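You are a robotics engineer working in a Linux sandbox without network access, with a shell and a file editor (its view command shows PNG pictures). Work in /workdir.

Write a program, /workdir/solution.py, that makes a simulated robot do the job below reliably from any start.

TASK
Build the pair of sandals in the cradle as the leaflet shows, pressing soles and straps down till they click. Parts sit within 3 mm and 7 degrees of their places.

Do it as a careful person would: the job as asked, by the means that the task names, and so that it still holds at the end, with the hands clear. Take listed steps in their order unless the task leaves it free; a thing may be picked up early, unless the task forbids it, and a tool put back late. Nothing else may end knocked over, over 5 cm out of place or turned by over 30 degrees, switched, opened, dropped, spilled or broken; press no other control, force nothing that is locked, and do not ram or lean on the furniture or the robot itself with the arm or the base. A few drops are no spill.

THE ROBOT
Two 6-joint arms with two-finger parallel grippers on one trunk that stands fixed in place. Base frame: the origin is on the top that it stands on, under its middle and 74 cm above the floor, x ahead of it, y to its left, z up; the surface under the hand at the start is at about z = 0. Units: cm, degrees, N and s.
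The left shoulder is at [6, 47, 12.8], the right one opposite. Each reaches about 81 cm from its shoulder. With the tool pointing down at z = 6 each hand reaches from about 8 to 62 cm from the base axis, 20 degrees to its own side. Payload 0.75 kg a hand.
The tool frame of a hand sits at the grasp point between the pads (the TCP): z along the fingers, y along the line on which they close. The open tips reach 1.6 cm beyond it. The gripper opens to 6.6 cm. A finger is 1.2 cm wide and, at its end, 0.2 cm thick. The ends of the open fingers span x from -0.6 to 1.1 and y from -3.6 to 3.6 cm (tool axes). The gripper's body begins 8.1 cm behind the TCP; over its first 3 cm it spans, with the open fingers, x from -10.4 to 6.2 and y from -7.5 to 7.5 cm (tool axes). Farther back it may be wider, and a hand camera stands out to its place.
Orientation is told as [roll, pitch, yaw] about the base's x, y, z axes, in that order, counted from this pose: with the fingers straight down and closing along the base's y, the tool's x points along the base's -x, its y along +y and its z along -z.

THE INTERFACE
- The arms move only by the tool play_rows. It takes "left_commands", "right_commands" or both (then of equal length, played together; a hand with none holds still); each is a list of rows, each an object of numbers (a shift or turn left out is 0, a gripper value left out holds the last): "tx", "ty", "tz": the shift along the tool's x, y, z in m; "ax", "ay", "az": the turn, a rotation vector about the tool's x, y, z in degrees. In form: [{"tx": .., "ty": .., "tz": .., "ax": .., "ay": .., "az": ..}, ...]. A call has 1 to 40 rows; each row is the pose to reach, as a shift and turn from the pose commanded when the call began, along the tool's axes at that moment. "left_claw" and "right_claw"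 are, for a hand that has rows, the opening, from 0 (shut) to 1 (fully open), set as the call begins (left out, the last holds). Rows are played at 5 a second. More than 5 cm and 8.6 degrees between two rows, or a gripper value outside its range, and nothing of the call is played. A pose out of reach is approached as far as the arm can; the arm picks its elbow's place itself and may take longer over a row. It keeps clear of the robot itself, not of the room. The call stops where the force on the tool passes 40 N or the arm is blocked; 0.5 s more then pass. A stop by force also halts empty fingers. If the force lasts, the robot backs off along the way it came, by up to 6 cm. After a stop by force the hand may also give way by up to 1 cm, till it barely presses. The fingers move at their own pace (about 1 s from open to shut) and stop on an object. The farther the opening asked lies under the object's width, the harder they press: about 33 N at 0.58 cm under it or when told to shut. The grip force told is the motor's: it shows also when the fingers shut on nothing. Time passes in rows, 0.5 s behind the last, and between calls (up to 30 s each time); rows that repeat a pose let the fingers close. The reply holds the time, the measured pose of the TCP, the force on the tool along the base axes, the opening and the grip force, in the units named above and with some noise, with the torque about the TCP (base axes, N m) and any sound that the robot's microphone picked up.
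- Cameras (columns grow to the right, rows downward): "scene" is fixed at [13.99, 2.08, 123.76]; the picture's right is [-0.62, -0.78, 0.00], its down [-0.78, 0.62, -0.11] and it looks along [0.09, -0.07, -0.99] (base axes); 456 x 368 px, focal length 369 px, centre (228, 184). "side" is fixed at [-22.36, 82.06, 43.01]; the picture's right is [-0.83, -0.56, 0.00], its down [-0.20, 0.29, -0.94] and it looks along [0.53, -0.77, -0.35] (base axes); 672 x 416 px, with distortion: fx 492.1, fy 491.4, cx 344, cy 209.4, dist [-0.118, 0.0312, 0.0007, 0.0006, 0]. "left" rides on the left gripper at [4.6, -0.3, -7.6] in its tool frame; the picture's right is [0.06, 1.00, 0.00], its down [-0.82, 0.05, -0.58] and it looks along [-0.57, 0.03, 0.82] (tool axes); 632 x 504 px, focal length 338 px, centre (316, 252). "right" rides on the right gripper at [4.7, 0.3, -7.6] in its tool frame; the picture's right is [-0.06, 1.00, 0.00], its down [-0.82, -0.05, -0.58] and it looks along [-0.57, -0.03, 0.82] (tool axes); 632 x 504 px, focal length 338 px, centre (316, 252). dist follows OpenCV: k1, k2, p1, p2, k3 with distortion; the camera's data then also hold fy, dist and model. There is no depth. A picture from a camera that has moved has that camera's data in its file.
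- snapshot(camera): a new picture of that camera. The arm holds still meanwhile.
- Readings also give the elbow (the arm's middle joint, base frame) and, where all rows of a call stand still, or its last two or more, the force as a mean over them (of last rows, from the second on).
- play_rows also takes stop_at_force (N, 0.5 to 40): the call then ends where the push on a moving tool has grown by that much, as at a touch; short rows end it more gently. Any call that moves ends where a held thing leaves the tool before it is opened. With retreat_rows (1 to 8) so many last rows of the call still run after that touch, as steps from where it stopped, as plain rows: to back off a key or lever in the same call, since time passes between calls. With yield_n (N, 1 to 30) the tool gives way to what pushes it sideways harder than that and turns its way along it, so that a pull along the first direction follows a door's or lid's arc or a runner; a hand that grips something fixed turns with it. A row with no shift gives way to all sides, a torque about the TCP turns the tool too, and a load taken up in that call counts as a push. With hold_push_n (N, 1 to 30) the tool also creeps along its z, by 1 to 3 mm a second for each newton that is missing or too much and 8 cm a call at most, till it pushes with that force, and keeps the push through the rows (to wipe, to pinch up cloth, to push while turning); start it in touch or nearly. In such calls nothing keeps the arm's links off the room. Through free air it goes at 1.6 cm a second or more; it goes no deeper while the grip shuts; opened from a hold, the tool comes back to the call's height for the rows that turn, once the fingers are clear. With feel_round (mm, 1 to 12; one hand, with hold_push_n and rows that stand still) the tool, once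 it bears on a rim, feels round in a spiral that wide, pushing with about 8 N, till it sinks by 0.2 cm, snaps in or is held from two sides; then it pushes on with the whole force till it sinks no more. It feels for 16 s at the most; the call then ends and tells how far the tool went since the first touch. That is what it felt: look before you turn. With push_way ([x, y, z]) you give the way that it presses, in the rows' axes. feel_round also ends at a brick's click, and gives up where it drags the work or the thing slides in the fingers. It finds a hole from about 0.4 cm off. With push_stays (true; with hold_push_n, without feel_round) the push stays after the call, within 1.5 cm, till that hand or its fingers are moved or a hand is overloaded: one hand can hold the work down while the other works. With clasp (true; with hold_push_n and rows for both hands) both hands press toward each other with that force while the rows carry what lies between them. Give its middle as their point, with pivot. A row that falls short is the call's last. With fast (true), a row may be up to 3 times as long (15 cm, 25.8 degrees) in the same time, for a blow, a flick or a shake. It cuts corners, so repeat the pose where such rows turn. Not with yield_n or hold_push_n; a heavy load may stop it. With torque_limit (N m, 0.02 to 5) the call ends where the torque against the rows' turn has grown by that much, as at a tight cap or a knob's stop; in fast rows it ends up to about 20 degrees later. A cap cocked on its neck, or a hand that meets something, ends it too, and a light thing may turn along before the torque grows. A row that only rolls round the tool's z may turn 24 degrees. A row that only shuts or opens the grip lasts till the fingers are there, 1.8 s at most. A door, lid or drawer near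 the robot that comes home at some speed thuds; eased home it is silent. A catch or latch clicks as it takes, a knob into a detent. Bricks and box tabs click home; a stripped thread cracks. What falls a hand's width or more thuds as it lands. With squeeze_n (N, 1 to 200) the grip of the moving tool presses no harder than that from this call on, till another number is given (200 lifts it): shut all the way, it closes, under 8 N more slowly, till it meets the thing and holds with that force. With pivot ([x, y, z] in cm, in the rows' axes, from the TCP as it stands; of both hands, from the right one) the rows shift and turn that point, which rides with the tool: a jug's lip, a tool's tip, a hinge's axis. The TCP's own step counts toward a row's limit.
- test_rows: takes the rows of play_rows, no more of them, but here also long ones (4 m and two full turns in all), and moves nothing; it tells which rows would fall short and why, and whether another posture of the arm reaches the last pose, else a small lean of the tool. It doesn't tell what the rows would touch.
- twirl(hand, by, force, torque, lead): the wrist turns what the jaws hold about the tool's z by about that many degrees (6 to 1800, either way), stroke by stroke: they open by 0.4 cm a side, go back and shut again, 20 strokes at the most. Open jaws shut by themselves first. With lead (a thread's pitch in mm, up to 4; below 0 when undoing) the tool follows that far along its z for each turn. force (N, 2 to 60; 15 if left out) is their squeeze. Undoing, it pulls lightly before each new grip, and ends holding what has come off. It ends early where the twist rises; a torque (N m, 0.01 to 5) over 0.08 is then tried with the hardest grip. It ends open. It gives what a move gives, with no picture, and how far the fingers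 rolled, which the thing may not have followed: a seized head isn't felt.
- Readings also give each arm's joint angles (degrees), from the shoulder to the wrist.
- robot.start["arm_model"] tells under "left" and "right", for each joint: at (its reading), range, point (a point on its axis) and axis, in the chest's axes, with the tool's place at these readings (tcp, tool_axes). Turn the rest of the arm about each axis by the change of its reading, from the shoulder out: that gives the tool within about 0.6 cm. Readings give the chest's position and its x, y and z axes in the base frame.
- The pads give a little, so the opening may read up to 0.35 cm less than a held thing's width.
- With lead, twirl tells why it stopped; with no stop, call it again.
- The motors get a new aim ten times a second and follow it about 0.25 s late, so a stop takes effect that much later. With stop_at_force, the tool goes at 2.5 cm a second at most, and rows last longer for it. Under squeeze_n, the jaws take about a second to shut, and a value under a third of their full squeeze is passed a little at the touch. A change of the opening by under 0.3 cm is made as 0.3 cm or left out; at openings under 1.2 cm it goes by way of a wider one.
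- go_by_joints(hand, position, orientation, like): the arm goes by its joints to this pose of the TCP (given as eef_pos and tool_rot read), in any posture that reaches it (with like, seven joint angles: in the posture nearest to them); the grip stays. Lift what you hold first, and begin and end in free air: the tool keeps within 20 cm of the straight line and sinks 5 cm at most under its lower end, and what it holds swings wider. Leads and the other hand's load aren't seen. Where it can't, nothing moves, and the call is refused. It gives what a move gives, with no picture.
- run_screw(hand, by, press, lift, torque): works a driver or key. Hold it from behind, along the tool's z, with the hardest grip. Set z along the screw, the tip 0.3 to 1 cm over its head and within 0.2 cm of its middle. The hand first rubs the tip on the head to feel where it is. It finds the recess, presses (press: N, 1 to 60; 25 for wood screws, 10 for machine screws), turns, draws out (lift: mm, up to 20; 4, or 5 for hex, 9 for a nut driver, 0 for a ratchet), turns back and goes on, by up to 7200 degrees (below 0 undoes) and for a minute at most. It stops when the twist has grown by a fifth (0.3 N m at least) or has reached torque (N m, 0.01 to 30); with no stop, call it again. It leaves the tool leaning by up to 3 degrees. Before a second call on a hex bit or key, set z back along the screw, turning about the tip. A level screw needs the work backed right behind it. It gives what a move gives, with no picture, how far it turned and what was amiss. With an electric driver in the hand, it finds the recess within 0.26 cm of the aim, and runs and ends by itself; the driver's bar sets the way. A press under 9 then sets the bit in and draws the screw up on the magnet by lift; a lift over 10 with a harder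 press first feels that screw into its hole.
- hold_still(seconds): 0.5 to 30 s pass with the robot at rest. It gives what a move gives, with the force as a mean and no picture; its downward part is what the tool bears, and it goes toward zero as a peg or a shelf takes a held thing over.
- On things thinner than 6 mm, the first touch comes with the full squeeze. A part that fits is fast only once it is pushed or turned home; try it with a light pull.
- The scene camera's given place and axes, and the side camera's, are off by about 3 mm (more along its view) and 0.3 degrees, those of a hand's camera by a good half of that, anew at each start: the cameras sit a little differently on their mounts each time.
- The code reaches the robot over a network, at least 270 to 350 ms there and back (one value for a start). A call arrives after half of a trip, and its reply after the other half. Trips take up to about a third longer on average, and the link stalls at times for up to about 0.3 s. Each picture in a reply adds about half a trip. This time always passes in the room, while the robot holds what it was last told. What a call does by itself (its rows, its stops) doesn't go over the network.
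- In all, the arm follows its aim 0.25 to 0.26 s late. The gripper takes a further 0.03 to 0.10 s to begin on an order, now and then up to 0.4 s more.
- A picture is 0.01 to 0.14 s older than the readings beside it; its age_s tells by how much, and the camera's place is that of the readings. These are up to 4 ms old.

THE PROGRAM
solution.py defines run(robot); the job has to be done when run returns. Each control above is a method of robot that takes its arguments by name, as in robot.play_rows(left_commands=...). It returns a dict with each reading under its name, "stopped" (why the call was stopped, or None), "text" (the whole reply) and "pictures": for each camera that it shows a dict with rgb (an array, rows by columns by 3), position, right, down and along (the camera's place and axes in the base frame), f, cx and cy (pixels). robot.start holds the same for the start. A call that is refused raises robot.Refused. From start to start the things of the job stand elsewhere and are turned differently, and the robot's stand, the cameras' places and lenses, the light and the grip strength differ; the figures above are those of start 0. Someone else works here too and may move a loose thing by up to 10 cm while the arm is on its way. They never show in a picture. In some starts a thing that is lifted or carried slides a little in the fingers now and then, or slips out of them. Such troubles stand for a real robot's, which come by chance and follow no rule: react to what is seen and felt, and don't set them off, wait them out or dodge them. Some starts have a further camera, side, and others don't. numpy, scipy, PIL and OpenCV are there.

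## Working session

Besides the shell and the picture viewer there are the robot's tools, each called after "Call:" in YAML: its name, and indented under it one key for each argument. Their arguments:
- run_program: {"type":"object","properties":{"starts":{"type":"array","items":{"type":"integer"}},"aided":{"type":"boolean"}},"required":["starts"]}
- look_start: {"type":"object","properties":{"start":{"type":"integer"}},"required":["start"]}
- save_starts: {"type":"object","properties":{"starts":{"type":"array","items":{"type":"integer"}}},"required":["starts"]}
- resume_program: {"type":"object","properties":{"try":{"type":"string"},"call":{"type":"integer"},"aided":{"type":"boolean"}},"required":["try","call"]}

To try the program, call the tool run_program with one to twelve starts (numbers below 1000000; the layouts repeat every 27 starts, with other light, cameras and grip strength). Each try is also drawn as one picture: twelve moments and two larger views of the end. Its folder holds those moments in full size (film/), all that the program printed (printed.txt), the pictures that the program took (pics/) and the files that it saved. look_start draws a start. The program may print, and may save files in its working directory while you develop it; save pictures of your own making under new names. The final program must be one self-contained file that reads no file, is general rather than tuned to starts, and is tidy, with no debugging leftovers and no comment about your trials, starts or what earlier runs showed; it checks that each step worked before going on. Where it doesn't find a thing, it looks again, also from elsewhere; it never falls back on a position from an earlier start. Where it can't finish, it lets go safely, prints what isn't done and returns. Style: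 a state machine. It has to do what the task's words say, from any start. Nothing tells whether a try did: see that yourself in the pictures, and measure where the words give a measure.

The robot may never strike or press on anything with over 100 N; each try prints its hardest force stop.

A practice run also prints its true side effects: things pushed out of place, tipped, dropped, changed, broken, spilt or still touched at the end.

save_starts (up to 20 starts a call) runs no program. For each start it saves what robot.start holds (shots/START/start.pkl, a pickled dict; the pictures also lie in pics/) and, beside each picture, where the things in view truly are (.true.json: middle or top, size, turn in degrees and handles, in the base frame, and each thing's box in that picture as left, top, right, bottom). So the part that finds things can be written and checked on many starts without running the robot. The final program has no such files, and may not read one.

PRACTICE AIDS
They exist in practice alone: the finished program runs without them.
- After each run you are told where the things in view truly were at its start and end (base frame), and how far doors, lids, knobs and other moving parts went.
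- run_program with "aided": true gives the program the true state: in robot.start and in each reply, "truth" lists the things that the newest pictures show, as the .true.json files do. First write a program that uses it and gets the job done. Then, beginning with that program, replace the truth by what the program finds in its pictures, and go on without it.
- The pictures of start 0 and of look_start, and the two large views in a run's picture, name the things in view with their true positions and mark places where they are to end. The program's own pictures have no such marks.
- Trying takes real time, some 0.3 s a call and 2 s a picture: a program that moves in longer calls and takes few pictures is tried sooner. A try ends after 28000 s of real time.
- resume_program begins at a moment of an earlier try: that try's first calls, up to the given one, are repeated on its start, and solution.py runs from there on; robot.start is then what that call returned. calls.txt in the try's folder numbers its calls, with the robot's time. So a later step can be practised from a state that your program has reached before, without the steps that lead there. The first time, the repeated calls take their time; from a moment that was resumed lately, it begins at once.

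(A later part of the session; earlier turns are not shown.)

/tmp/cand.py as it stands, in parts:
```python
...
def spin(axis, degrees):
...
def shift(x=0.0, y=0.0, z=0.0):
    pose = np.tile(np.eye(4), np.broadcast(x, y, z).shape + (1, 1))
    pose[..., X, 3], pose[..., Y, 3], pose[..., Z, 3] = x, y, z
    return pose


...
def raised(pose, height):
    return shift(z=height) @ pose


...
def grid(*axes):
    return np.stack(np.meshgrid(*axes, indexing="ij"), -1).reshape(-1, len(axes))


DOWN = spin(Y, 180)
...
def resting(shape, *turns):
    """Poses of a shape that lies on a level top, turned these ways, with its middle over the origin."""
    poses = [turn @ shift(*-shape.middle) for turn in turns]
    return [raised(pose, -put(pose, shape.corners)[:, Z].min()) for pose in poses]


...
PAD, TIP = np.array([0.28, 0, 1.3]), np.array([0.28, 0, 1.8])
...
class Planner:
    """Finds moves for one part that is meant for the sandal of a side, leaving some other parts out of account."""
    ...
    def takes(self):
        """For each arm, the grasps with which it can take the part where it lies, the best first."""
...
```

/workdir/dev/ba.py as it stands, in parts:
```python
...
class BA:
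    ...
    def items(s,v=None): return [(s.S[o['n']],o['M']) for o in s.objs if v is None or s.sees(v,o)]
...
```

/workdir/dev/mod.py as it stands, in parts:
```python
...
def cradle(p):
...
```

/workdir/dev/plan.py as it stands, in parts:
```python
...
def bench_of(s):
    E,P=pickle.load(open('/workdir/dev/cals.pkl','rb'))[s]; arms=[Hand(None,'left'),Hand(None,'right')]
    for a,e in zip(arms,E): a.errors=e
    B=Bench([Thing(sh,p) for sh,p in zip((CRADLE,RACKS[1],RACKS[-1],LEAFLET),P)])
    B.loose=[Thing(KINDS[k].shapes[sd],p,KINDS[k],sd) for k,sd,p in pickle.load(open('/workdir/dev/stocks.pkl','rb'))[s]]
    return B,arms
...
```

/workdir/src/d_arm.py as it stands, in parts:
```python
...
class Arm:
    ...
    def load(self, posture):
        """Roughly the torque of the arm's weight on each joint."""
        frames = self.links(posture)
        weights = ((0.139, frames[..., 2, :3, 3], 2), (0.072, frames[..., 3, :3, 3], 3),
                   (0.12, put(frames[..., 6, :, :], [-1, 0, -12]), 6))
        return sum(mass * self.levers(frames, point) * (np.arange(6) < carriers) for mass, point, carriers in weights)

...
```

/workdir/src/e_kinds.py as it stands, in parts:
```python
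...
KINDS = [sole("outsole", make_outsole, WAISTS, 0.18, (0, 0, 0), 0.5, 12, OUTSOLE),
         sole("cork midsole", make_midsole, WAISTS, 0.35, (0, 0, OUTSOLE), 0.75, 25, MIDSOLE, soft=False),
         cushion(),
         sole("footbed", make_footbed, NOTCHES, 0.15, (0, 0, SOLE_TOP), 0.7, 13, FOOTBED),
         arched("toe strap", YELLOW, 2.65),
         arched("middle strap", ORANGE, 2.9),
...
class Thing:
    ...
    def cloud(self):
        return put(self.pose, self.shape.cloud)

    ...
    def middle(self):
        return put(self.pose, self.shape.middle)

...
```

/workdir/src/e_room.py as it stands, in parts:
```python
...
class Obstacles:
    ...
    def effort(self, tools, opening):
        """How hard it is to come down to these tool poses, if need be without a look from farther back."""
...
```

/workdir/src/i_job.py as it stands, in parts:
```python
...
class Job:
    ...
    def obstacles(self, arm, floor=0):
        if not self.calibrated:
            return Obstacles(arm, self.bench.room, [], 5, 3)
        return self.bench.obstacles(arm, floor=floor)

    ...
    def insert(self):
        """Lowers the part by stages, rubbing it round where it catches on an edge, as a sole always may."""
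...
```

```bash
cd /workdir; cat src/e_kinds.py src/e_room.py
```

```text
from c_vision import *
# ------------------------------------------------------------------ the parts


@dataclass
class Pinch:
    """Where the pads can meet a part: the middle between them, with y along the line on which they close."""
    frame: np.ndarray
    width: float
    slants: range  # of the tool about that line, from the frame's -z
    cost: float = 0
    final: bool = False  # whether the part can be built in from this hold
    tips: float = None  # the height of the fingertips above the part's foot, where that is to be kept
    skews: tuple = (0,)  # of the tool against that line; the part turns by as much when the pads close
    backhand: float = 0  # what it costs more with the hand rolled half round


@dataclass
class Grasp:
    """A pose of the tool in a part's axes, with the opening that it comes with. The fields may be arrays of many."""
    pose: np.ndarray
    width: float
    opening: float
    cost: float
    final: bool
    skew: float

    def __getitem__(self, which):
        return Grasp(*(np.asarray(values)[which] for values in vars(self).values()))

    @property
    def release(self):
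        return np.minimum(self.opening, self.width + 1.2)

    @property
    def closed(self):
        """The grasp once the part has settled between the pads."""
        return replace(self, pose=self.pose @ shift(*PAD) @ spin(X, -self.skew) @ shift(*-PAD), skew=0 * self.skew)


def grasps_for(shape, pinches):
    hulls, rows = [ConvexHull(piece).equations for piece in FINGER], []
    for pinch in pinches:
        for slant, roll, skew in itertools.product(pinch.slants, (0, 180), pinch.skews):
            pose = pinch.frame @ spin(Y, -slant) @ DOWN @ spin(Z, roll) @ spin(X, skew) @ shift(*-PAD)
            if pinch.tips:
                pose = raised(pose, pinch.tips - put(pose, FINGERTIP)[:, Z].min())
            points = put(inv(pose), shape.cloud[::len(shape.cloud) // 700 + 1])
            points[:, Y] = np.abs(points[:, Y])
            from_pad = points - [0, pinch.width / 2 + 0.25 + abs(skew) / 50, 0]
            inside = [(from_pad @ hull[:, :3].T + hull[:, 3]).max(1) < 0 for hull in hulls]
            if not np.any(inside) and points[:, Z].min() > -5.2:
                cost = pinch.cost + abs(skew) / 10 + pinch.backhand * roll / 180
                rows += [(pose, pinch.width, min(pinch.width + room, 6.6), cost + more, pinch.final, skew)
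                         for room, more in ((1.8, 0), (0.8, 1.2))]
    return Grasp(*map(np.array, zip(*rows)))


@dataclass(eq=False)
class Kind:
    name: str
    shapes: dict  # by side: 1 is left, -1 right
    pinches: list  # on the left one
    rests: list  # the turns in which it can lie
    turns: np.ndarray  # the turns that leave it the same
    place: tuple  # where it belongs on the left sandal
    entry: float  # how far above its place it first touches
    stages: list  # the heights above its place at which to feel whether it has caught on an edge
    rub: float  # the radius to rub it round till it finds its way in
    squeeze: float
    presses: list  # the points on which to press it home
    soft: bool = False
    halfway: dict = None  # by cost: further turns to put it down in, on its way to the first of its rests
    distinct: tuple = (1,) * 6  # how well its outline tells each of the six numbers of its pose

    @property
    def paint(self):
        return self.shapes[1].paint

    @property
    def handed(self):
        return self.shapes[1] is not self.shapes[-1]

    @property
    def clicks(self):
        return self.paint not in (WHITE, BLUE)

    @cache
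    def grasps(self, side):
        mirror = np.diag([1, side if self.handed else 1, 1, 1])
        pinches = [replace(pinch, frame=mirror @ pinch.frame @ mirror) for pinch in self.pinches]
        return grasps_for(self.shapes[side], pinches)

    def offset(self, side):
        """Where it belongs in the axes of its sandal."""
        return shift(*np.multiply(self.place, [1, side, 1]))


SAME = np.eye(4)[None]
ALL_ROUND = range(-180, 180, 15)
SOLE_TOP = OUTSOLE + MIDSOLE


def sole(name, make, waists, tips, place, entry, squeeze, top, soft=True):
    pinches = [Pinch(shift(x, y), width, slants, 0.8 * (k > 0) + cost + 10 * more, True, tips + more)
               for k, (x, y, width) in enumerate(waists) for more in (0, 0.2)
               for slants, cost in (([0], 0), ([-14, 14], 0.15), ([-28, 28], 0.6))]
    return Kind(name, {side: make(side) for side in (1, -1)}, pinches, [np.eye(4)], SAME, place, entry, [0], 0.3,
                squeeze, [(x, 0.1, top) for x in (0.7, 3.7, -2.4)], soft)


def cushion():
    pinches = [Pinch(np.eye(4), 2.33, [slant], slant / 50, True, 0.95) for slant in (0, 15, 30, 48)]
    pinches += [Pinch(shift(x), 2.33, [slant], 1 - 6 * x, True, 0.95) for slant in (30, 39) for x in (-0.2, -0.4)]
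    pinches.append(Pinch(shift(z=CUSHION / 2) @ spin(X, 90), CUSHION, [0], 2))
    turns = spin(Z, np.arange(0, 360, 24))
    return Kind("heel cushion", dict.fromkeys((1, -1), make_cushion()), pinches, [np.eye(4), spin(Y, 90)],
                np.r_[turns, turns @ shift(z=CUSHION) @ DOWN], (*POCKET, SOLE_TOP - 0.9), 0.9, [0.55, 0.1], 0.4, 15,
                [(0, 0, CUSHION)], distinct=(1, 1, 0.25, 0.2, 0.2, 1))


def strap(name, shape, pinches, rests, turns, presses, halfway=None):
    place = (*SLOTS[name][:2], SOLE_TOP - 0.96)
    return Kind(name, dict.fromkeys((1, -1), shape), pinches, rests, turns, place, 0.96 + FOOTBED,
                [1.25, 0.55, 0.05], 0.25, 20, presses, halfway=halfway)


def arched(name, paint, height):
    line, normals = arch(name, 9)
    width = 2 * line[:, 0].max() + 0.26
    pinches = [Pinch(shift(x, 0, height), width, slants, cost + more, True, backhand=1.1)
               for x, cost in ((-0.1, 0), (-0.36, 0.6))
               for slants, more in (([0, 12, 24, 42, 48, 54], 0), ([35, 61], 0.3), ([68], 1))]
    pinches += [Pinch(shift(x, 0, z), width, range(75, 151, 15), 0.5 - x) for x in (-0.1, -0.36) for z in (1.2, 2.2)]
    pinches += [Pinch(shift(-0.2, *point) @ spin(X, np.degrees(np.arctan2(up, out))), 0.28, range(45, 136, 15), 1)
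                for point, (out, up) in zip(line[::2], normals[::2])]
    pinches.append(Pinch(shift(z=line[4, 1] - 0.2) @ spin(Z, 90), 1.55, range(-45, 46, 15), 1.5))
    return strap(name, make_arch(name, paint), pinches, [spin(Y, 90), np.eye(4)], spin(Z, [0, 180]),
                 [(0, 0, line[4, 1] + 0.14)])


def heel_strap():
    pinches = [Pinch(shift(z=4.2), 4.31, [slant], abs(slant + 8) / 40, True) for slant in range(-32, 25, 8)]
    pinches += [Pinch(shift(z=z), 4.31, ALL_ROUND, 0.5) for z in (1.2, 4.4)]
    for y, z in grid([-2.024, 2.024], [1.5, 4.5]):
        pinches += [Pinch(shift(0, y, z), 0.27, ALL_ROUND, 1.5, skews=(0, -12, 12, -24, 24) if z > 4 else (0,)),
                    Pinch(shift(0, y, z) @ spin(Z, 90), 1.34, ALL_ROUND, 1.5)]
    pinches.append(Pinch(shift(LOOP[-1][X], 0, 4.5) @ spin(Z, 90), 0.26, ALL_ROUND, 1.5))
    rests = [spin(Y, -44.5), spin(X, 180), spin(X, 90), spin(X, -90), spin(Y, 90)]
    halfway = {3: spin(Y, -5), 4: spin(Y, -78), 12: spin(Y, -180),
               19: spin(Z, 180) @ spin(Y, 90), 20: spin(Z, 90) @ spin(X, 90), 21: spin(Z, -90) @ spin(X, -90)}
    presses = [(0, y, 5.15) for y in (-2.024, 2.024)]
    return strap("heel strap", make_heel_strap(), pinches, rests, SAME, presses, halfway)


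WAISTS = [(-2.37, 0.19, 4.98), (-4.1, 0.13, 5.0), (-0.9, 0.24, 5.16)]
NOTCHES = [(-2.37, 0.19, 4.88), (-0.68, 0.215, 3.61), (-3.95, 0.14, 3.55)]
# In the order of the leaflet.
KINDS = [sole("outsole", make_outsole, WAISTS, 0.18, (0, 0, 0), 0.5, 12, OUTSOLE),
         sole("cork midsole", make_midsole, WAISTS, 0.35, (0, 0, OUTSOLE), 0.75, 25, MIDSOLE, soft=False),
         cushion(),
         sole("footbed", make_footbed, NOTCHES, 0.15, (0, 0, SOLE_TOP), 0.7, 13, FOOTBED),
         arched("toe strap", YELLOW, 2.65),
         arched("middle strap", ORANGE, 2.9),
         arched("ankle strap", RED, 3.35),
         heel_strap()]


@dataclass(eq=False)
class Thing:
    shape: Shape
    pose: np.ndarray
    kind: Kind = None
    side: int = 0
    fits: dict = None  # by side: the pose, and how many edge points show and fit
    weight: float = 0  # how much speaks for it
    moves: int = 0  # how often it was laid aside

    @property
    def cloud(self):
        return put(self.pose, self.shape.cloud)

    @property
    def middle(self):
        return put(self.pose, self.shape.middle)

    @property
    def grounded(self):
        """Its pose with the foot on the bench, where it was seen about there."""
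        lowest = put(self.pose, self.shape.corners)[:, Z].min()
        return raised(self.pose, -lowest) if lowest < 0.4 else self.pose

    @property
    def settled(self):
        """Its pose, turned into the nearest attitude in which it can lie on a level top."""
        ups = (np.array(self.kind.rests)[:, None] @ self.kind.turns)[..., Z, :3].reshape(-1, 3) @ self.pose[:3, :3].T
        up = ups[ups[:, Z].argmax()]
        turn = unit(np.cross(up, [0, 0, 1])) * np.degrees(np.arccos(min(up[Z], 1)))
        return replace(self, pose=nudged(self.pose, np.r_[0, 0, 0, turn], self.shape.middle)).grounded

    @property
    def fit(self):
        shown, fitting = self.fits[self.side][1]
        return fitting / (shown + 1)

    def offsets_from(self, pose):
        """How far its corners are from where they would lie in a pose, or in one that comes to the same."""
        offsets = put(self.pose, self.shape.corners) - put(pose @ self.kind.turns, self.shape.corners)
        return offsets[norm(offsets, axis=2).max(1).argmin()]

    def take_side(self, side):
        self.side, self.shape, self.pose = side, self.kind.shapes[side], self.fits[side][0]
from e_kinds import *
from d_arm import *
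# ----------------------------------------------------------------- obstacles

CELL = 0.25
MAP_X, MAP_Y = np.arange(-45, 95, CELL), np.arange(-90, 90, CELL)
MARGINS = ((0, -0.3), (0.25, 0.1), (0.9, 0.7), (1.8, 1.6))  # sideways and upward
BRUSHING = 7
PARK = np.array([0, -35, 110, 0, 105, 0.0])
POISE, HOVER = 1.7, 3.9
NOTHING = np.zeros((0, 3))
UPPER_ARM, FOREARM = grid([-3.5], [-4, 4], [22, 33.5]), grid([-4, 5, 14, 23, 32], [-4, 4], [-3.5, 3.5])
# Changes of shoulder and elbow that lift the hand or draw it in, for the way round an obstacle.
DETOURS = np.array([(0, lift, bend, 0, 0, 0) for lift, bend in
                    ((0, 0), (-4, 0), (-8, 2), (-12, 14), (-15, 2), (4, -14),
                     (-26, 30), (-26, 10), (12, -30), (-42, 44), (-42, 15))])
# Where none of those will do: the same, scattered over all the joints.
SWERVES = np.random.default_rng(0).normal(DETOURS, [30, 6, 10, 12, 10, 25], (9, *DETOURS.shape)).reshape(-1, 6)


def room_heights(cradle, leaflet):
    """The heights of the walls, the leaflet, the next table and the robot's stand, cell by cell."""
    cells = level(grid(MAP_X, MAP_Y), 0)
    x, y = cells[:, X], cells[:, Y]
    on_bench, on_leaflet = put(inv(cradle.pose), cells), put(inv(leaflet.pose), cells)
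    to_arm = np.hypot(x - 6, np.abs(y) - 47)
    heights = np.max([100 * ((on_bench[:, X] > BENCH_TO[X]) | (on_bench[:, Y] < BENCH_FROM[Y])),
                      3 * (on_bench[:, Y] > BENCH_TO[Y] + 2), 30 * (on_bench[:, Y] > BENCH_TO[Y] + 12),
                      np.interp(on_leaflet[:, X], *EASEL.T) * (np.abs(on_leaflet[:, Y]) < 21),
                      16 * (np.hypot(x, y) < 5.5), 100 * ((x < 3.5) & (np.abs(y) < 3.5)),
                      5 * (to_arm < 11), 17 * (to_arm < 8), 12 * ((x < 6) & (np.abs(np.abs(y) - 47) < 8))], 0)
    return heights.reshape(len(MAP_X), len(MAP_Y)).astype("f4")


def in_range(postures):
    return ((postures > LOWEST) & (postures < HIGHEST)).all(-1)


def strain(postures):
    """0 in the middle of the joints' ranges, about 1 near their ends."""
    beyond = np.maximum([-120, -60, 45, -70, 40, -150] - postures, postures - [120, 45, 145, 70, 108, 150])
    return ((beyond.clip(0) / [30, 20, 22, 40, 13, 18]) ** 2).sum(-1)


def folded(links, tools):
    """Whether the gripper comes too near its own upper arm or forearm."""
    hits = []
    for link, axis, radius in ((1, Z, 6), (2, X, 3.5)):
        local = put(inv(links[:, link]) @ tools, BODY_SKIN[BODY_SKIN[:, Z] > -14])
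        local[..., axis] -= local[..., axis].clip(0, 30)
        hits.append(((local ** 2).sum(-1) < radius ** 2).any(-1))
    return np.any(hits, 0)


def stand_off(tool, distance=5):
    return raised(tool, POISE) @ shift(z=-distance)


def cells_of(points):
    rows = np.rint((points[..., X] - MAP_X[0]) / CELL).astype(int).clip(0, len(MAP_X) - 1)
    return rows, np.rint((points[..., Y] - MAP_Y[0]) / CELL).astype(int).clip(0, len(MAP_Y) - 1)


def height_map(points, empty=0, extreme=np.fmax):
    heights = np.full((len(MAP_X), len(MAP_Y)), empty, "f4")
    extreme.at(heights, cells_of(points), points[:, Z].astype("f4"))
    return heights


def widen(heights, sideways, upward):
    size = 2 * round(sideways / CELL) + 1
    form = cv2.MORPH_ELLIPSE if size < 20 else cv2.MORPH_RECT
    wide = cv2.dilate(heights, cv2.getStructuringElement(form, (size, size)))
    return wide + upward * (wide > 0)


class Obstacles:
    """What one arm has to keep clear of while the other is parked."""

    def __init__(self, arm, room, things, floor=0.0, doubt=0.0):
        points = np.concatenate([NOTHING, *(thing.cloud for thing in things)])
        heights = np.maximum(room, height_map(points, empty=floor))
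        heights[np.ix_(MAP_X < 35, np.abs(MAP_Y + 47 * arm.side) < 10)] = 100
        self.arm, self.maps = arm, [widen(widen(heights, doubt, doubt), *margin) for margin in MARGINS]

    def touches(self, points):
        cells = cells_of(points)
        return [(points[..., Z] < heights[cells]).any(-1) for heights in self.maps]

    def crowding(self, postures, opening, cargo=NOTHING):
        """For each posture: 0 where the arm has room, more where it is tight, infinite where it can't go."""
        cost = np.full(len(postures), np.inf)
        k = np.flatnonzero(in_range(postures))
        links, tools = self.arm.links(postures[k]), self.arm.tool(postures[k])
        tips = put(tools, fingers(FINGER_SKIN, np.broadcast_to(opening, len(postures))[k]))
        tips = np.concatenate([tips, put(tools, cargo)], 1)
        bulk = np.concatenate([put(tools, BODY_SKIN), put(links[:, 1], UPPER_ARM), put(links[:, 2], FOREARM)], 1)
        (hit, brushed, near, close), (_, _, bumped, grazed) = self.touches(tips), self.touches(bulk)
        hit |= bumped | (bulk[..., Z] < 1).any(-1) | folded(links, tools)
        cost[k] = np.where(hit, np.inf, BRUSHING * brushed + near + 0.3 * close + grazed)
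        return cost

    def effort(self, tools, opening):
        """How hard it is to come down to these tool poses, if need be without a look from farther back."""
        shape, tools = tools.shape[:-2], tools.reshape(-1, 4, 4)
        postures = self.arm.solve(np.array([tools, raised(tools, HOVER), stand_off(tools)]))
        cost = np.where(in_range(postures[:2]).all(0), strain(postures[:2]).max(0), np.inf)
        opening = np.broadcast_to(opening, shape).ravel()
        for posture, most in ((postures[0], np.inf), (postures[2], 0.7)):
            k = np.flatnonzero(np.isfinite(cost))
            cost[k] += np.minimum(self.crowding(posture[k], opening[k]), most)
        k = np.flatnonzero(np.isfinite(cost))
        cost[k[folded(self.arm.links(postures[1, k]), raised(tools[k], HOVER))]] = np.inf
        return cost.reshape(shape)

    def vantage(self, tool, opening):
        """The posture for a look at what lies between the fingers in this pose."""
        postures = self.arm.solve(np.array([stand_off(tool), stand_off(tool, 2.5), raised(tool, HOVER)]))
        return postures[np.argmin(self.crowding(postures, opening) + strain(np.nan_to_num(postures)) / 2 + [0, 1, 2])]

    def toll(self, stops, opening, cargo):
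        """How tight the way through these postures is. Its very ends may be too tight."""
        path = np.concatenate([np.linspace(a, b, int(np.abs((b - a) * [1, 1, 0.8, 0.4, 0.4, 0.25]).max() / 1.2) + 2)[1:]
                               for a, b in zip(stops, stops[1:])])
        costs = self.crowding(path, opening, cargo)
        at_start, at_goal = ((np.cumsum(some < BRUSHING) == 0) & (np.arange(len(path)) < 4)
                             for some in (costs, costs[::-1]))
        return np.where(at_start | at_goal[::-1], 3, np.where(costs < BRUSHING, costs, np.inf)).sum()

    def route(self, start, goal, opening, cargo=NOTHING):
        """Postures that lead from start to goal, as low and as directly as there is room for."""
        best, chosen = np.inf, None
        for changes in (DETOURS, np.r_[DETOURS, SWERVES]):
            firsts, lasts = ([stop for stop in np.clip(end + changes, LOWEST + 1, HIGHEST - 1)
                              if changes is DETOURS or self.toll([end, stop], opening, cargo) < np.inf]
                             for end in (start, goal))
            pairs = sorted(np.ndindex(len(firsts), len(lasts)), key=lambda pair: sum(pair) + max(pair))
            for rank, (i, j) in enumerate(pairs[:600]):
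                if best <= 0.05 * rank:
                    break
                cost = self.toll([start, firsts[i], lasts[j], goal], opening, cargo) + 0.05 * rank
                if cost < best:
                    best, chosen = cost, np.array([firsts[i], lasts[j], goal])
            if best < 40:
                break
        if chosen is None:
            raise Trouble(f"the {self.arm.hand} arm finds no free way")
        return chosen
```

```bash
cd /workdir; python3 - <<'EOF'
import glob,json,numpy as np,cv2
fs=sorted(glob.glob('runs/043_start210/pics/*.png'),key=lambda f:int(f.split('/')[-1].split('_')[0]))
P=np.array([14.4,-39.1,1.2]); out=[]
for f in fs:
    j=f[:-4]+'.json'
    try: d=json.load(open(j))
    except Exception as e: continue
    if 'right' not in f or int(f.split('/')[-1].split('_')[0])<85: continue
    p=np.array(d['position']); 
    R=np.array([d['right'],d['down'],d['along']]); s=R@(P-p)
    if s[2]>3:
        u=s[:2]/s[2]*d['f']+[d['cx'],d['cy']]
        if 20<u[0]<610 and 20<u[1]<480: out.append((np.linalg.norm(s),f,u))
out.sort(key=lambda x:x[0])
for o in out[:8]: print(o)
ims=[]
for _,f,u in out[:4]:
    im=cv2.imread(f); ims.append(im[::-1,::-1])
if ims:
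    while len(ims)<4: ims.append(ims[0]*0)
    cv2.imwrite('pics/a.png',np.vstack([np.hstack(ims[:2]),np.hstack(ims[2:])]))
print(len(fs),fs[-3:])
EOF
```

```text
(np.float64(28.839580159529024), 'runs/043_start210/pics/352_right.png', array([163.88359138,  80.52897394]))
(np.float64(29.03076261754646), 'runs/043_start210/pics/517_right.png', array([164.38915675,  83.23521943]))
(np.float64(29.862571456208954), 'runs/043_start210/pics/327_right.png', array([271.21193016,  21.58826785]))
(np.float64(31.286037953179882), 'runs/043_start210/pics/431_right.png', array([224.9597503 ,  80.73451483]))
(np.float64(32.11424872372279), 'runs/043_start210/pics/519_right.png', array([110.41448953,  76.61783697]))
(np.float64(32.18285962257484), 'runs/043_start210/pics/354_right.png', array([105.34164422,  76.78226145]))
(np.float64(32.70149668505412), 'runs/043_start210/pics/422_right.png', array([278.93902286,  33.21316947]))
(np.float64(32.87733270183245), 'runs/043_start210/pics/103_right.png', array([307.95421126,  47.88101642]))
173 ['runs/043_start210/pics/515_right.png', 'runs/043_start210/pics/517_right.png', 'runs/043_start210/pics/519_right.png']
```

View /workdir/pics/a.png

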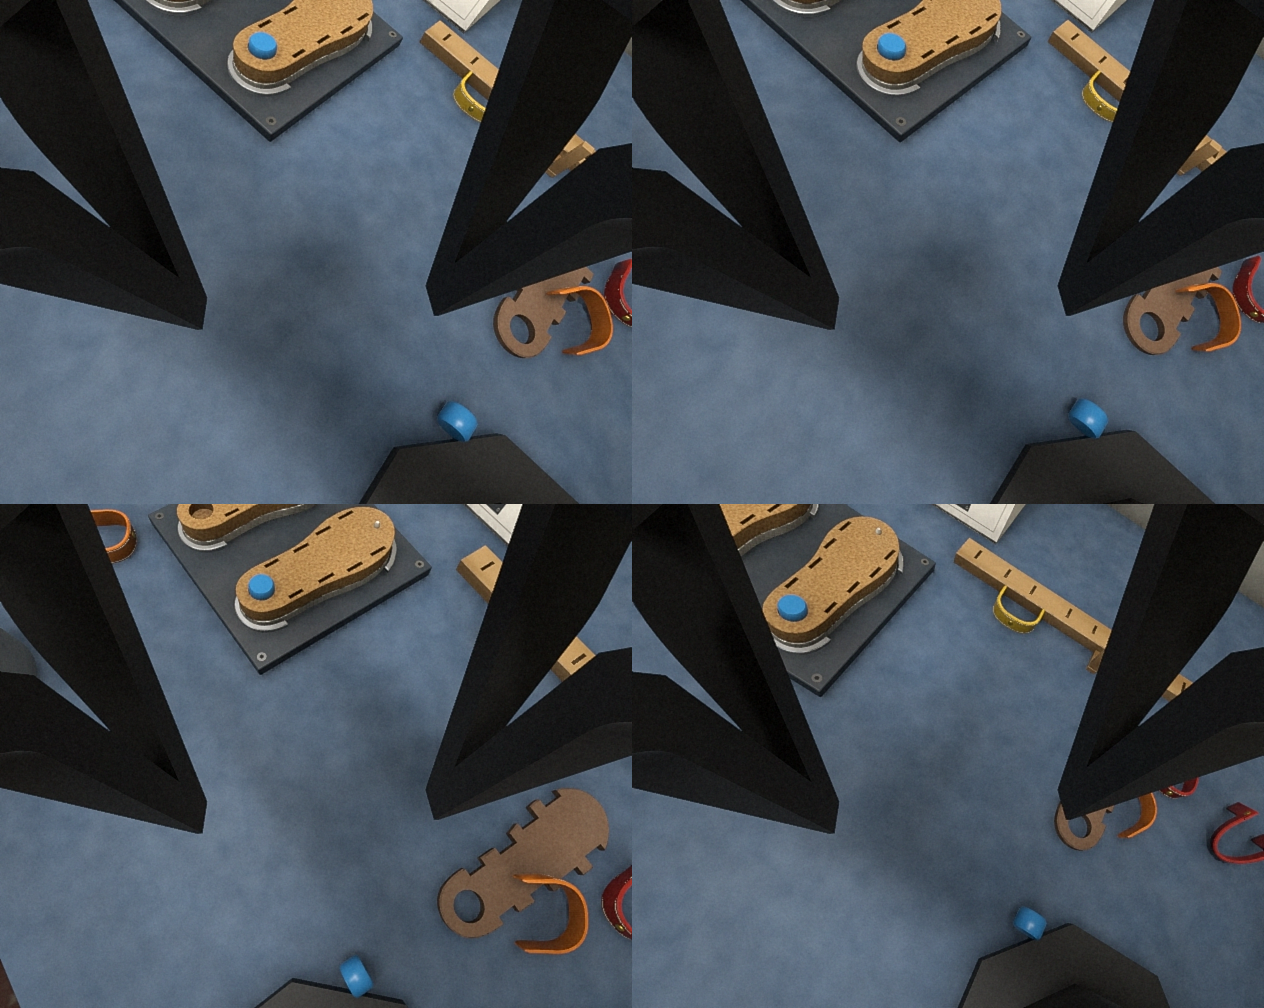

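```bash
cd /workdir; sed -n 80,140p dev/devrun.py; grep -n "TIP\b *=\|PAD *=\|^TIP\|^PAD\|FINGERTIP *=" src/*.py; grep -n "class Hand" -A40 src/f_sight.py; tail -5 runs/043_start210/calls.txt; ls dev | tr '\n' ' '
```

```text
def shared():
    d={f'k{i}':k for i,k in enumerate(KINDS)}; d.update({f's{i}_{s}':k.shapes[s] for i,k in enumerate(KINDS) for s in(1,-1)}); d.update(c=CRADLE,l=LEAFLET,r1=RACKS[1],r2=RACKS[-1],link=G.job.link,a0=G.job.arms[0],a1=G.job.arms[1]); return d
def bare(v):
    import copy; v=copy.copy(v); vars(v).pop('arm',None); return v
def keep(j,name):
    import io; ids={id(v):k for k,v in shared().items()}
    class P(pickle.Pickler):
        def persistent_id(s,o): return ids.get(id(o)) if not isinstance(o,np.ndarray) or o is not j.bench.room else 'room'
    b=io.BytesIO(); P(b).dump((name,{k:v for k,v in vars(j).items() if k!='views'},[{k:v for k,v in vars(a).items() if k!='sample'} for a in j.arms],j.link.clicks)); G.states[G.n]=b.getvalue()
    if 'samples' not in G.states: G.states['samples']=[bare(a.sample) for a in j.arms]
def restore(j,run,n):
    import io,glob; st=pickle.load(open(glob.glob(f'/workdir/runs/{run}*')[0]+'/rec.pkl','rb'))['states']; sh=shared()
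    class U(pickle.Unpickler):
        def persistent_load(s,k): return sh.get(k)
    name,d,arms,j.link.clicks=U(io.BytesIO(st[n])).load(); vars(j).update(d); j.troubles=[]; G.n=n
    for a,d,sm in zip(j.arms,arms,st['samples']): vars(a).update(d); a.sample=sm
    j.bench.room=room_heights(j.bench.cradle,j.bench.leaflet); j.set_up=getattr(j,name)
def save(): pickle.dump(dict(rec=G.rec,looks=G.looks,states=G.states),open('rec.pkl','wb'))
def install():
    wrap(Link,'call',call); wrap(Hand,'look',look); wrap(Bench,'confirm',confirm); wrap(i_job,'fit_held',held); wrap(Bench,'register',register)
    wrap(g_bench,'align',alg); wrap(Arm,'close_in',close_in); wrap(Arm,'sink',sink); wrap(Arm,'rub',rub); wrap(Bench,'in_place',place); wrap(Arm,'bear_down',bear); wrap(Bench,'take_stock',stock)
    for n in STATES:
        if hasattr(Job,n): wrap(Job,n,state(n))
def run(robot):
    G.f=open('log.txt','w'); install(); G.job=j=Job(robot)
    if G.resume: restore(j,*G.resume)
    try: j.run()
    except BaseException: log(traceback.format_exc()); raise
    finally: save(); print('calls',G.n,'moves',j.moves,'troubles',len(j.troubles),f'{time.time()-G.t0:.0f}s')
# ---- fault injection for practice: G.drop = {kind name: chance that the fingers open during a carry}
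G.drop={}; G.most=2; G.dropped=0
def injected(old,a,postures,opening=None):
    j=G.job
    if G.last=='carry' and j.hold is not None and G.dropped<G.most and G.dice.random()<G.drop.get(j.move.part.kind.name,0):
        G.dropped+=1; stops=[a.posture,*postures]; path=np.concatenate([np.linspace(p,q,int(np.abs(q-p).max()/2)+2)[1:] for p,q in zip(stops,stops[1:])])
        k=G.dice.integers(len(path)); old(a,path[:k+1][::-1][::4][::-1]); w=a.reading('opening'); a.grip(min(j.move.grasp.width+1.5,6.6)); a.grip(0,20)
        log('INJECTED drop',G.n,j.move.part.kind.name,fm(a.pose[:3,3],1)); a.command,a.adrift=a.posture,True; raise Stopped('held thing left the tool (injected)')
    return old(a,postures,opening)
_install=install
def install():
    _install(); wrap(Arm,'follow',injected); G.dice=np.random.default_rng(abs(hash(os.getcwd()))%10**8)
src/b_shapes.py:260:FINGERTIP = np.array([[0.78, 0.03, 1.85], [-0.22, 0, 1.77], [-2.146, 0.537, -3.5], [1.526, 2.069, -2.2]])
src/b_shapes.py:268:PAD, TIP = np.array([0.28, 0, 1.3]), np.array([0.28, 0, 1.8])
46:class Hand(Arm):
47-    """An arm with its camera."""
48-
49-    def __init__(self, link, hand):
50-        super().__init__(link, hand)
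51-        self.told = self.lens = self.tint = self.sample = None
52-
53-    def mount(self, picture):
54-        """Finds out roughly how the camera sits, from its first picture."""
55-        view = View(picture)
56-        self.told = inv(self.nominal(self.posture)) @ view.camera
57-        self.find_lens([view])
58-
59-    def find_lens(self, views):
60-        """Finds out how the camera sits, from views of the open fingers. What lies behind them can mislead a few."""
61-        for view in views:
62-            view.blocked[:] = False
63-        steps = [fit_lens(view, self.told, self.reading("opening")) for view in views]
64-        self.lens, self.sample = self.told @ to_pose(np.median(steps, 0)), views[0]
65-        for view in views:
66-            self.mask(view)
67-
68-    def mask(self, view):
69-        for piece in FINGER:
70-            for finger in np.split(put(inv(self.lens), fingers(piece, self.reading("opening"))), 2):
71-                if finger[:, Z].min() > 0.5:
72-                    view.block(finger)
73-
74-    def look(self):
75-        view = View(self.link.call("snapshot", camera=self.hand)["pictures"][self.hand])
76-        view.arm, view.posture = self, self.invert(view.camera @ inv(self.told))
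77-        if np.isnan(view.posture).any():
78-            view.posture = self.posture
79-        view.camera = self.tool(view.posture) @ self.lens
80-        self.mask(view)
81-        return view
82-
83-    def close_views(self, thing, count, obstacles):
84-        """Postures, as unlike as can be, from which the camera looks at a thing."""
85-        ways = grid([22, 32], np.arange(-180, 180, 30), [0, 18, 36], np.arange(-90, 91, 45))
86-        postures = self.solve(aimed(self.lens, thing.pose[:3, 3], *ways.T))
467 917.6 s snapshot
468 919.8 s play_rows
469 920.1 s snapshot
470 925.8 s play_rows
471 927.0 s play_rows
__pycache__ arm.py ba.py ba1.pkl ba1.py ba2.pkl ba2.py ba3.pkl ba3.py ba4.pkl ba4.py base.py base2.py base3.py build.py cal0.pkl cals.pkl candidate_031.py candidate_032.py candidate_035.py candidate_039.py candidate_041.py candidate_042.py col0.py collect.py crop.py data.py devrun.py e1.py ed.py eng.py fallback_024.py fing.py fing2.py fr.py furn.py hy.py init.py kin.py lens.py lens2.py lg.sh mod.py odd.py par0.json plan.py plan_old.py probe_base.pkl probe_base.py reach.py rec.py rect.py refusals.py regr.py rig.py scenes.py sheet.py sm.py stiff.py stock.py stocks.pkl strap20.py stub.py stub_drop.py t1.py t2.py takes_all.py 
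```

```bash
cd /workdir; cat > dev/stuck.py <<'EOF'
import sys; sys.path.insert(0,'/workdir/dev')
from plan import *
np.set_printoptions(precision=1,suppress=True,linewidth=220)
B,arms=bench_of(21); K=KINDS[2]; B.loose=[]
def part_at(x,y,yaw,rim):
    r,=resting(K.shapes[1],K.rests[rim]); t=Thing(K.shapes[1],shift(x,y)@spin(Z,yaw)@r,K,1); t.pose=shift(*(np.array([x,y,0])-t.middle)*[1,1,0])@t.pose; return t
def presses(part,slants):
    point=shift(*part.middle[:2],part.cloud[:,Z].max()+0.15)
    yaw, slant, heading = grid(np.arange(-180,180,30), slants, np.arange(0, 360, 45)).T
    tools = point @ spin(Z, heading) @ spin(Y, slant) @ spin(Z, yaw - heading) @ DOWN @ shift(*-TIP)
    c=np.array([B.obstacles(arm, part).effort(raised(tools, 0.6), 0) for arm in arms]).min(0)
    return ' '.join(f's{s}:{c[slant==s].min():.1f}' for s in slants)
spots=[(14.4,-39.1)]+[(6+r*np.cos(a),-47+r*np.sin(a)) for r in (10.9,11.5) for a in np.radians([-45,0,45,90,135])]+[(6.4,0),(0,6.4),(50,-62.4),(25,-62.4),(72.9,-40),(72.9,35),(49.8,-30),(44.6,-30),(51,-3)]
print(B.cradle.middle,B.racks[1].middle,B.leaflet.middle)
for x,y in spots:
    res=[]
    for rim,yaw in [(0,0),(1,0),(1,45),(1,90),(1,135)]:
        p=part_at(x,y,yaw,rim); B.loose=[p]; t=Planner(B,arms,p,1).takes()
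        res.append(f"{min(g.cost[0] for g in t.values()):.1f}" if t else '-')
    print(f'{x:.1f},{y:.1f}',res,presses(p,[0,12,24,36,48]))
EOF
python3 dev/stuck.py
```

```text
Traceback (most recent call last):
  File "/workdir/dev/stuck.py", line 4, in <module>
    B,arms=bench_of(21); K=KINDS[2]; B.loose=[]
           ~~~~~~~~^^^^
  File "/workdir/dev/plan.py", line 6, in bench_of
    E,P=pickle.load(open('/workdir/dev/cals.pkl','rb'))[s]; arms=[Hand(None,'left'),Hand(None,'right')]
        ~~~~~~~~~~~~~~~~~~~~~~~~~~~~~~~~~~~~~~~~~~~~~~~^^^
KeyError: 21
```

```bash
cd /workdir; python3 -c "
import pickle; d=pickle.load(open('dev/cals.pkl','rb')); print({k:v[1][0][:2,3].round(1).tolist() for k,v in d.items()})"; sed -i 's/bench_of(21)/bench_of(int(sys.argv[1]))/' dev/stuck.py; python3 dev/stuck.py 1
```

```text
{3: [32.1, -2.9], 1: [31.9, -3.1], 5: [32.0, -3.1], 8: [27.2, 2.1], 12: [32.0, -8.0], 14: [31.8, -2.9], 15: [32.6, -3.0], 16: [32.0, -3.0], 23: [32.3, -2.9]}
[31.9 -3.1  0.8] [ 45.3 -31.7   2.1] [62.4 -0.  13.2]
14.4,-39.1 ['4.7', '-', '2.3', '-', '-'] s0:inf s12:inf s24:9.3 s36:1.3 s48:1.3
13.7,-54.7 ['-', '-', '-', '-', '-'] s0:inf s12:inf s24:inf s36:inf s48:inf
16.9,-47.0 ['-', '9.3', '-', '-', '-'] s0:inf s12:inf s24:inf s36:inf s48:inf
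13.7,-39.3 ['-', '-', '3.5', '-', '-'] s0:inf s12:inf s24:inf s36:inf s48:inf
6.0,-36.1 ['-', '-', '-', '9.3', '-'] s0:inf s12:inf s24:inf s36:inf s48:inf
-1.7,-39.3 ['-', '-', '-', '-', '-'] s0:inf s12:inf s24:inf s36:inf s48:inf
14.1,-55.1 ['-', '-', '-', '-', '-'] s0:inf s12:inf s24:inf s36:2.3 s48:1.3
17.5,-47.0 ['-', '2.3', '-', '-', '-'] s0:inf s12:inf s24:9.3 s36:1.3 s48:1.3
14.1,-38.9 ['12.9', '-', '2.3', '-', '-'] s0:inf s12:inf s24:9.3 s36:1.3 s48:1.3
6.0,-35.5 ['11.7', '-', '-', '2.3', '-'] s0:inf s12:inf s24:9.3 s36:1.3 s48:1.3
-2.1,-38.9 ['-', '-', '-', '-', '-'] s0:inf s12:inf s24:inf s36:inf s48:9.3
6.4,0.0 ['4.5', '2.3', '8.5', '4.3', '12.3'] s0:inf s12:inf s24:inf s36:2.3 s48:1.3
0.0,6.4 ['7.5', '-', '12.9', '7.9', '12.7'] s0:inf s12:inf s24:inf s36:inf s48:1.3
50.0,-62.4 ['2.3', '-', '7.9', '2.3', '8.7'] s0:inf s12:inf s24:inf s36:1.3 s48:0.3
25.0,-62.4 ['2.3', '-', '-', '1.5', '-'] s0:inf s12:inf s24:inf s36:1.4 s48:0.4
72.9,-40.0 ['6.1', '4.4', '15.1', '-', '14.7'] s0:inf s12:inf s24:inf s36:2.4 s48:4.8
72.9,35.0 ['4.3', '3.7', '-', '-', '10.4'] s0:inf s12:inf s24:inf s36:2.3 s48:2.7
49.8,-30.0 ['1.3', '-', '-', '3.3', '7.1'] s0:0.3 s12:0.3 s24:0.3 s36:0.3 s48:0.3
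44.6,-30.0 ['4.3', '4.7', '-', '13.8', '13.5'] s0:0.3 s12:0.3 s24:0.3 s36:0.3 s48:0.3
51.0,-3.0 ['1.0', '4.1', '3.5', '2.4', '3.4'] s0:inf s12:1.0 s24:0.0 s36:0.0 s48:0.0
```

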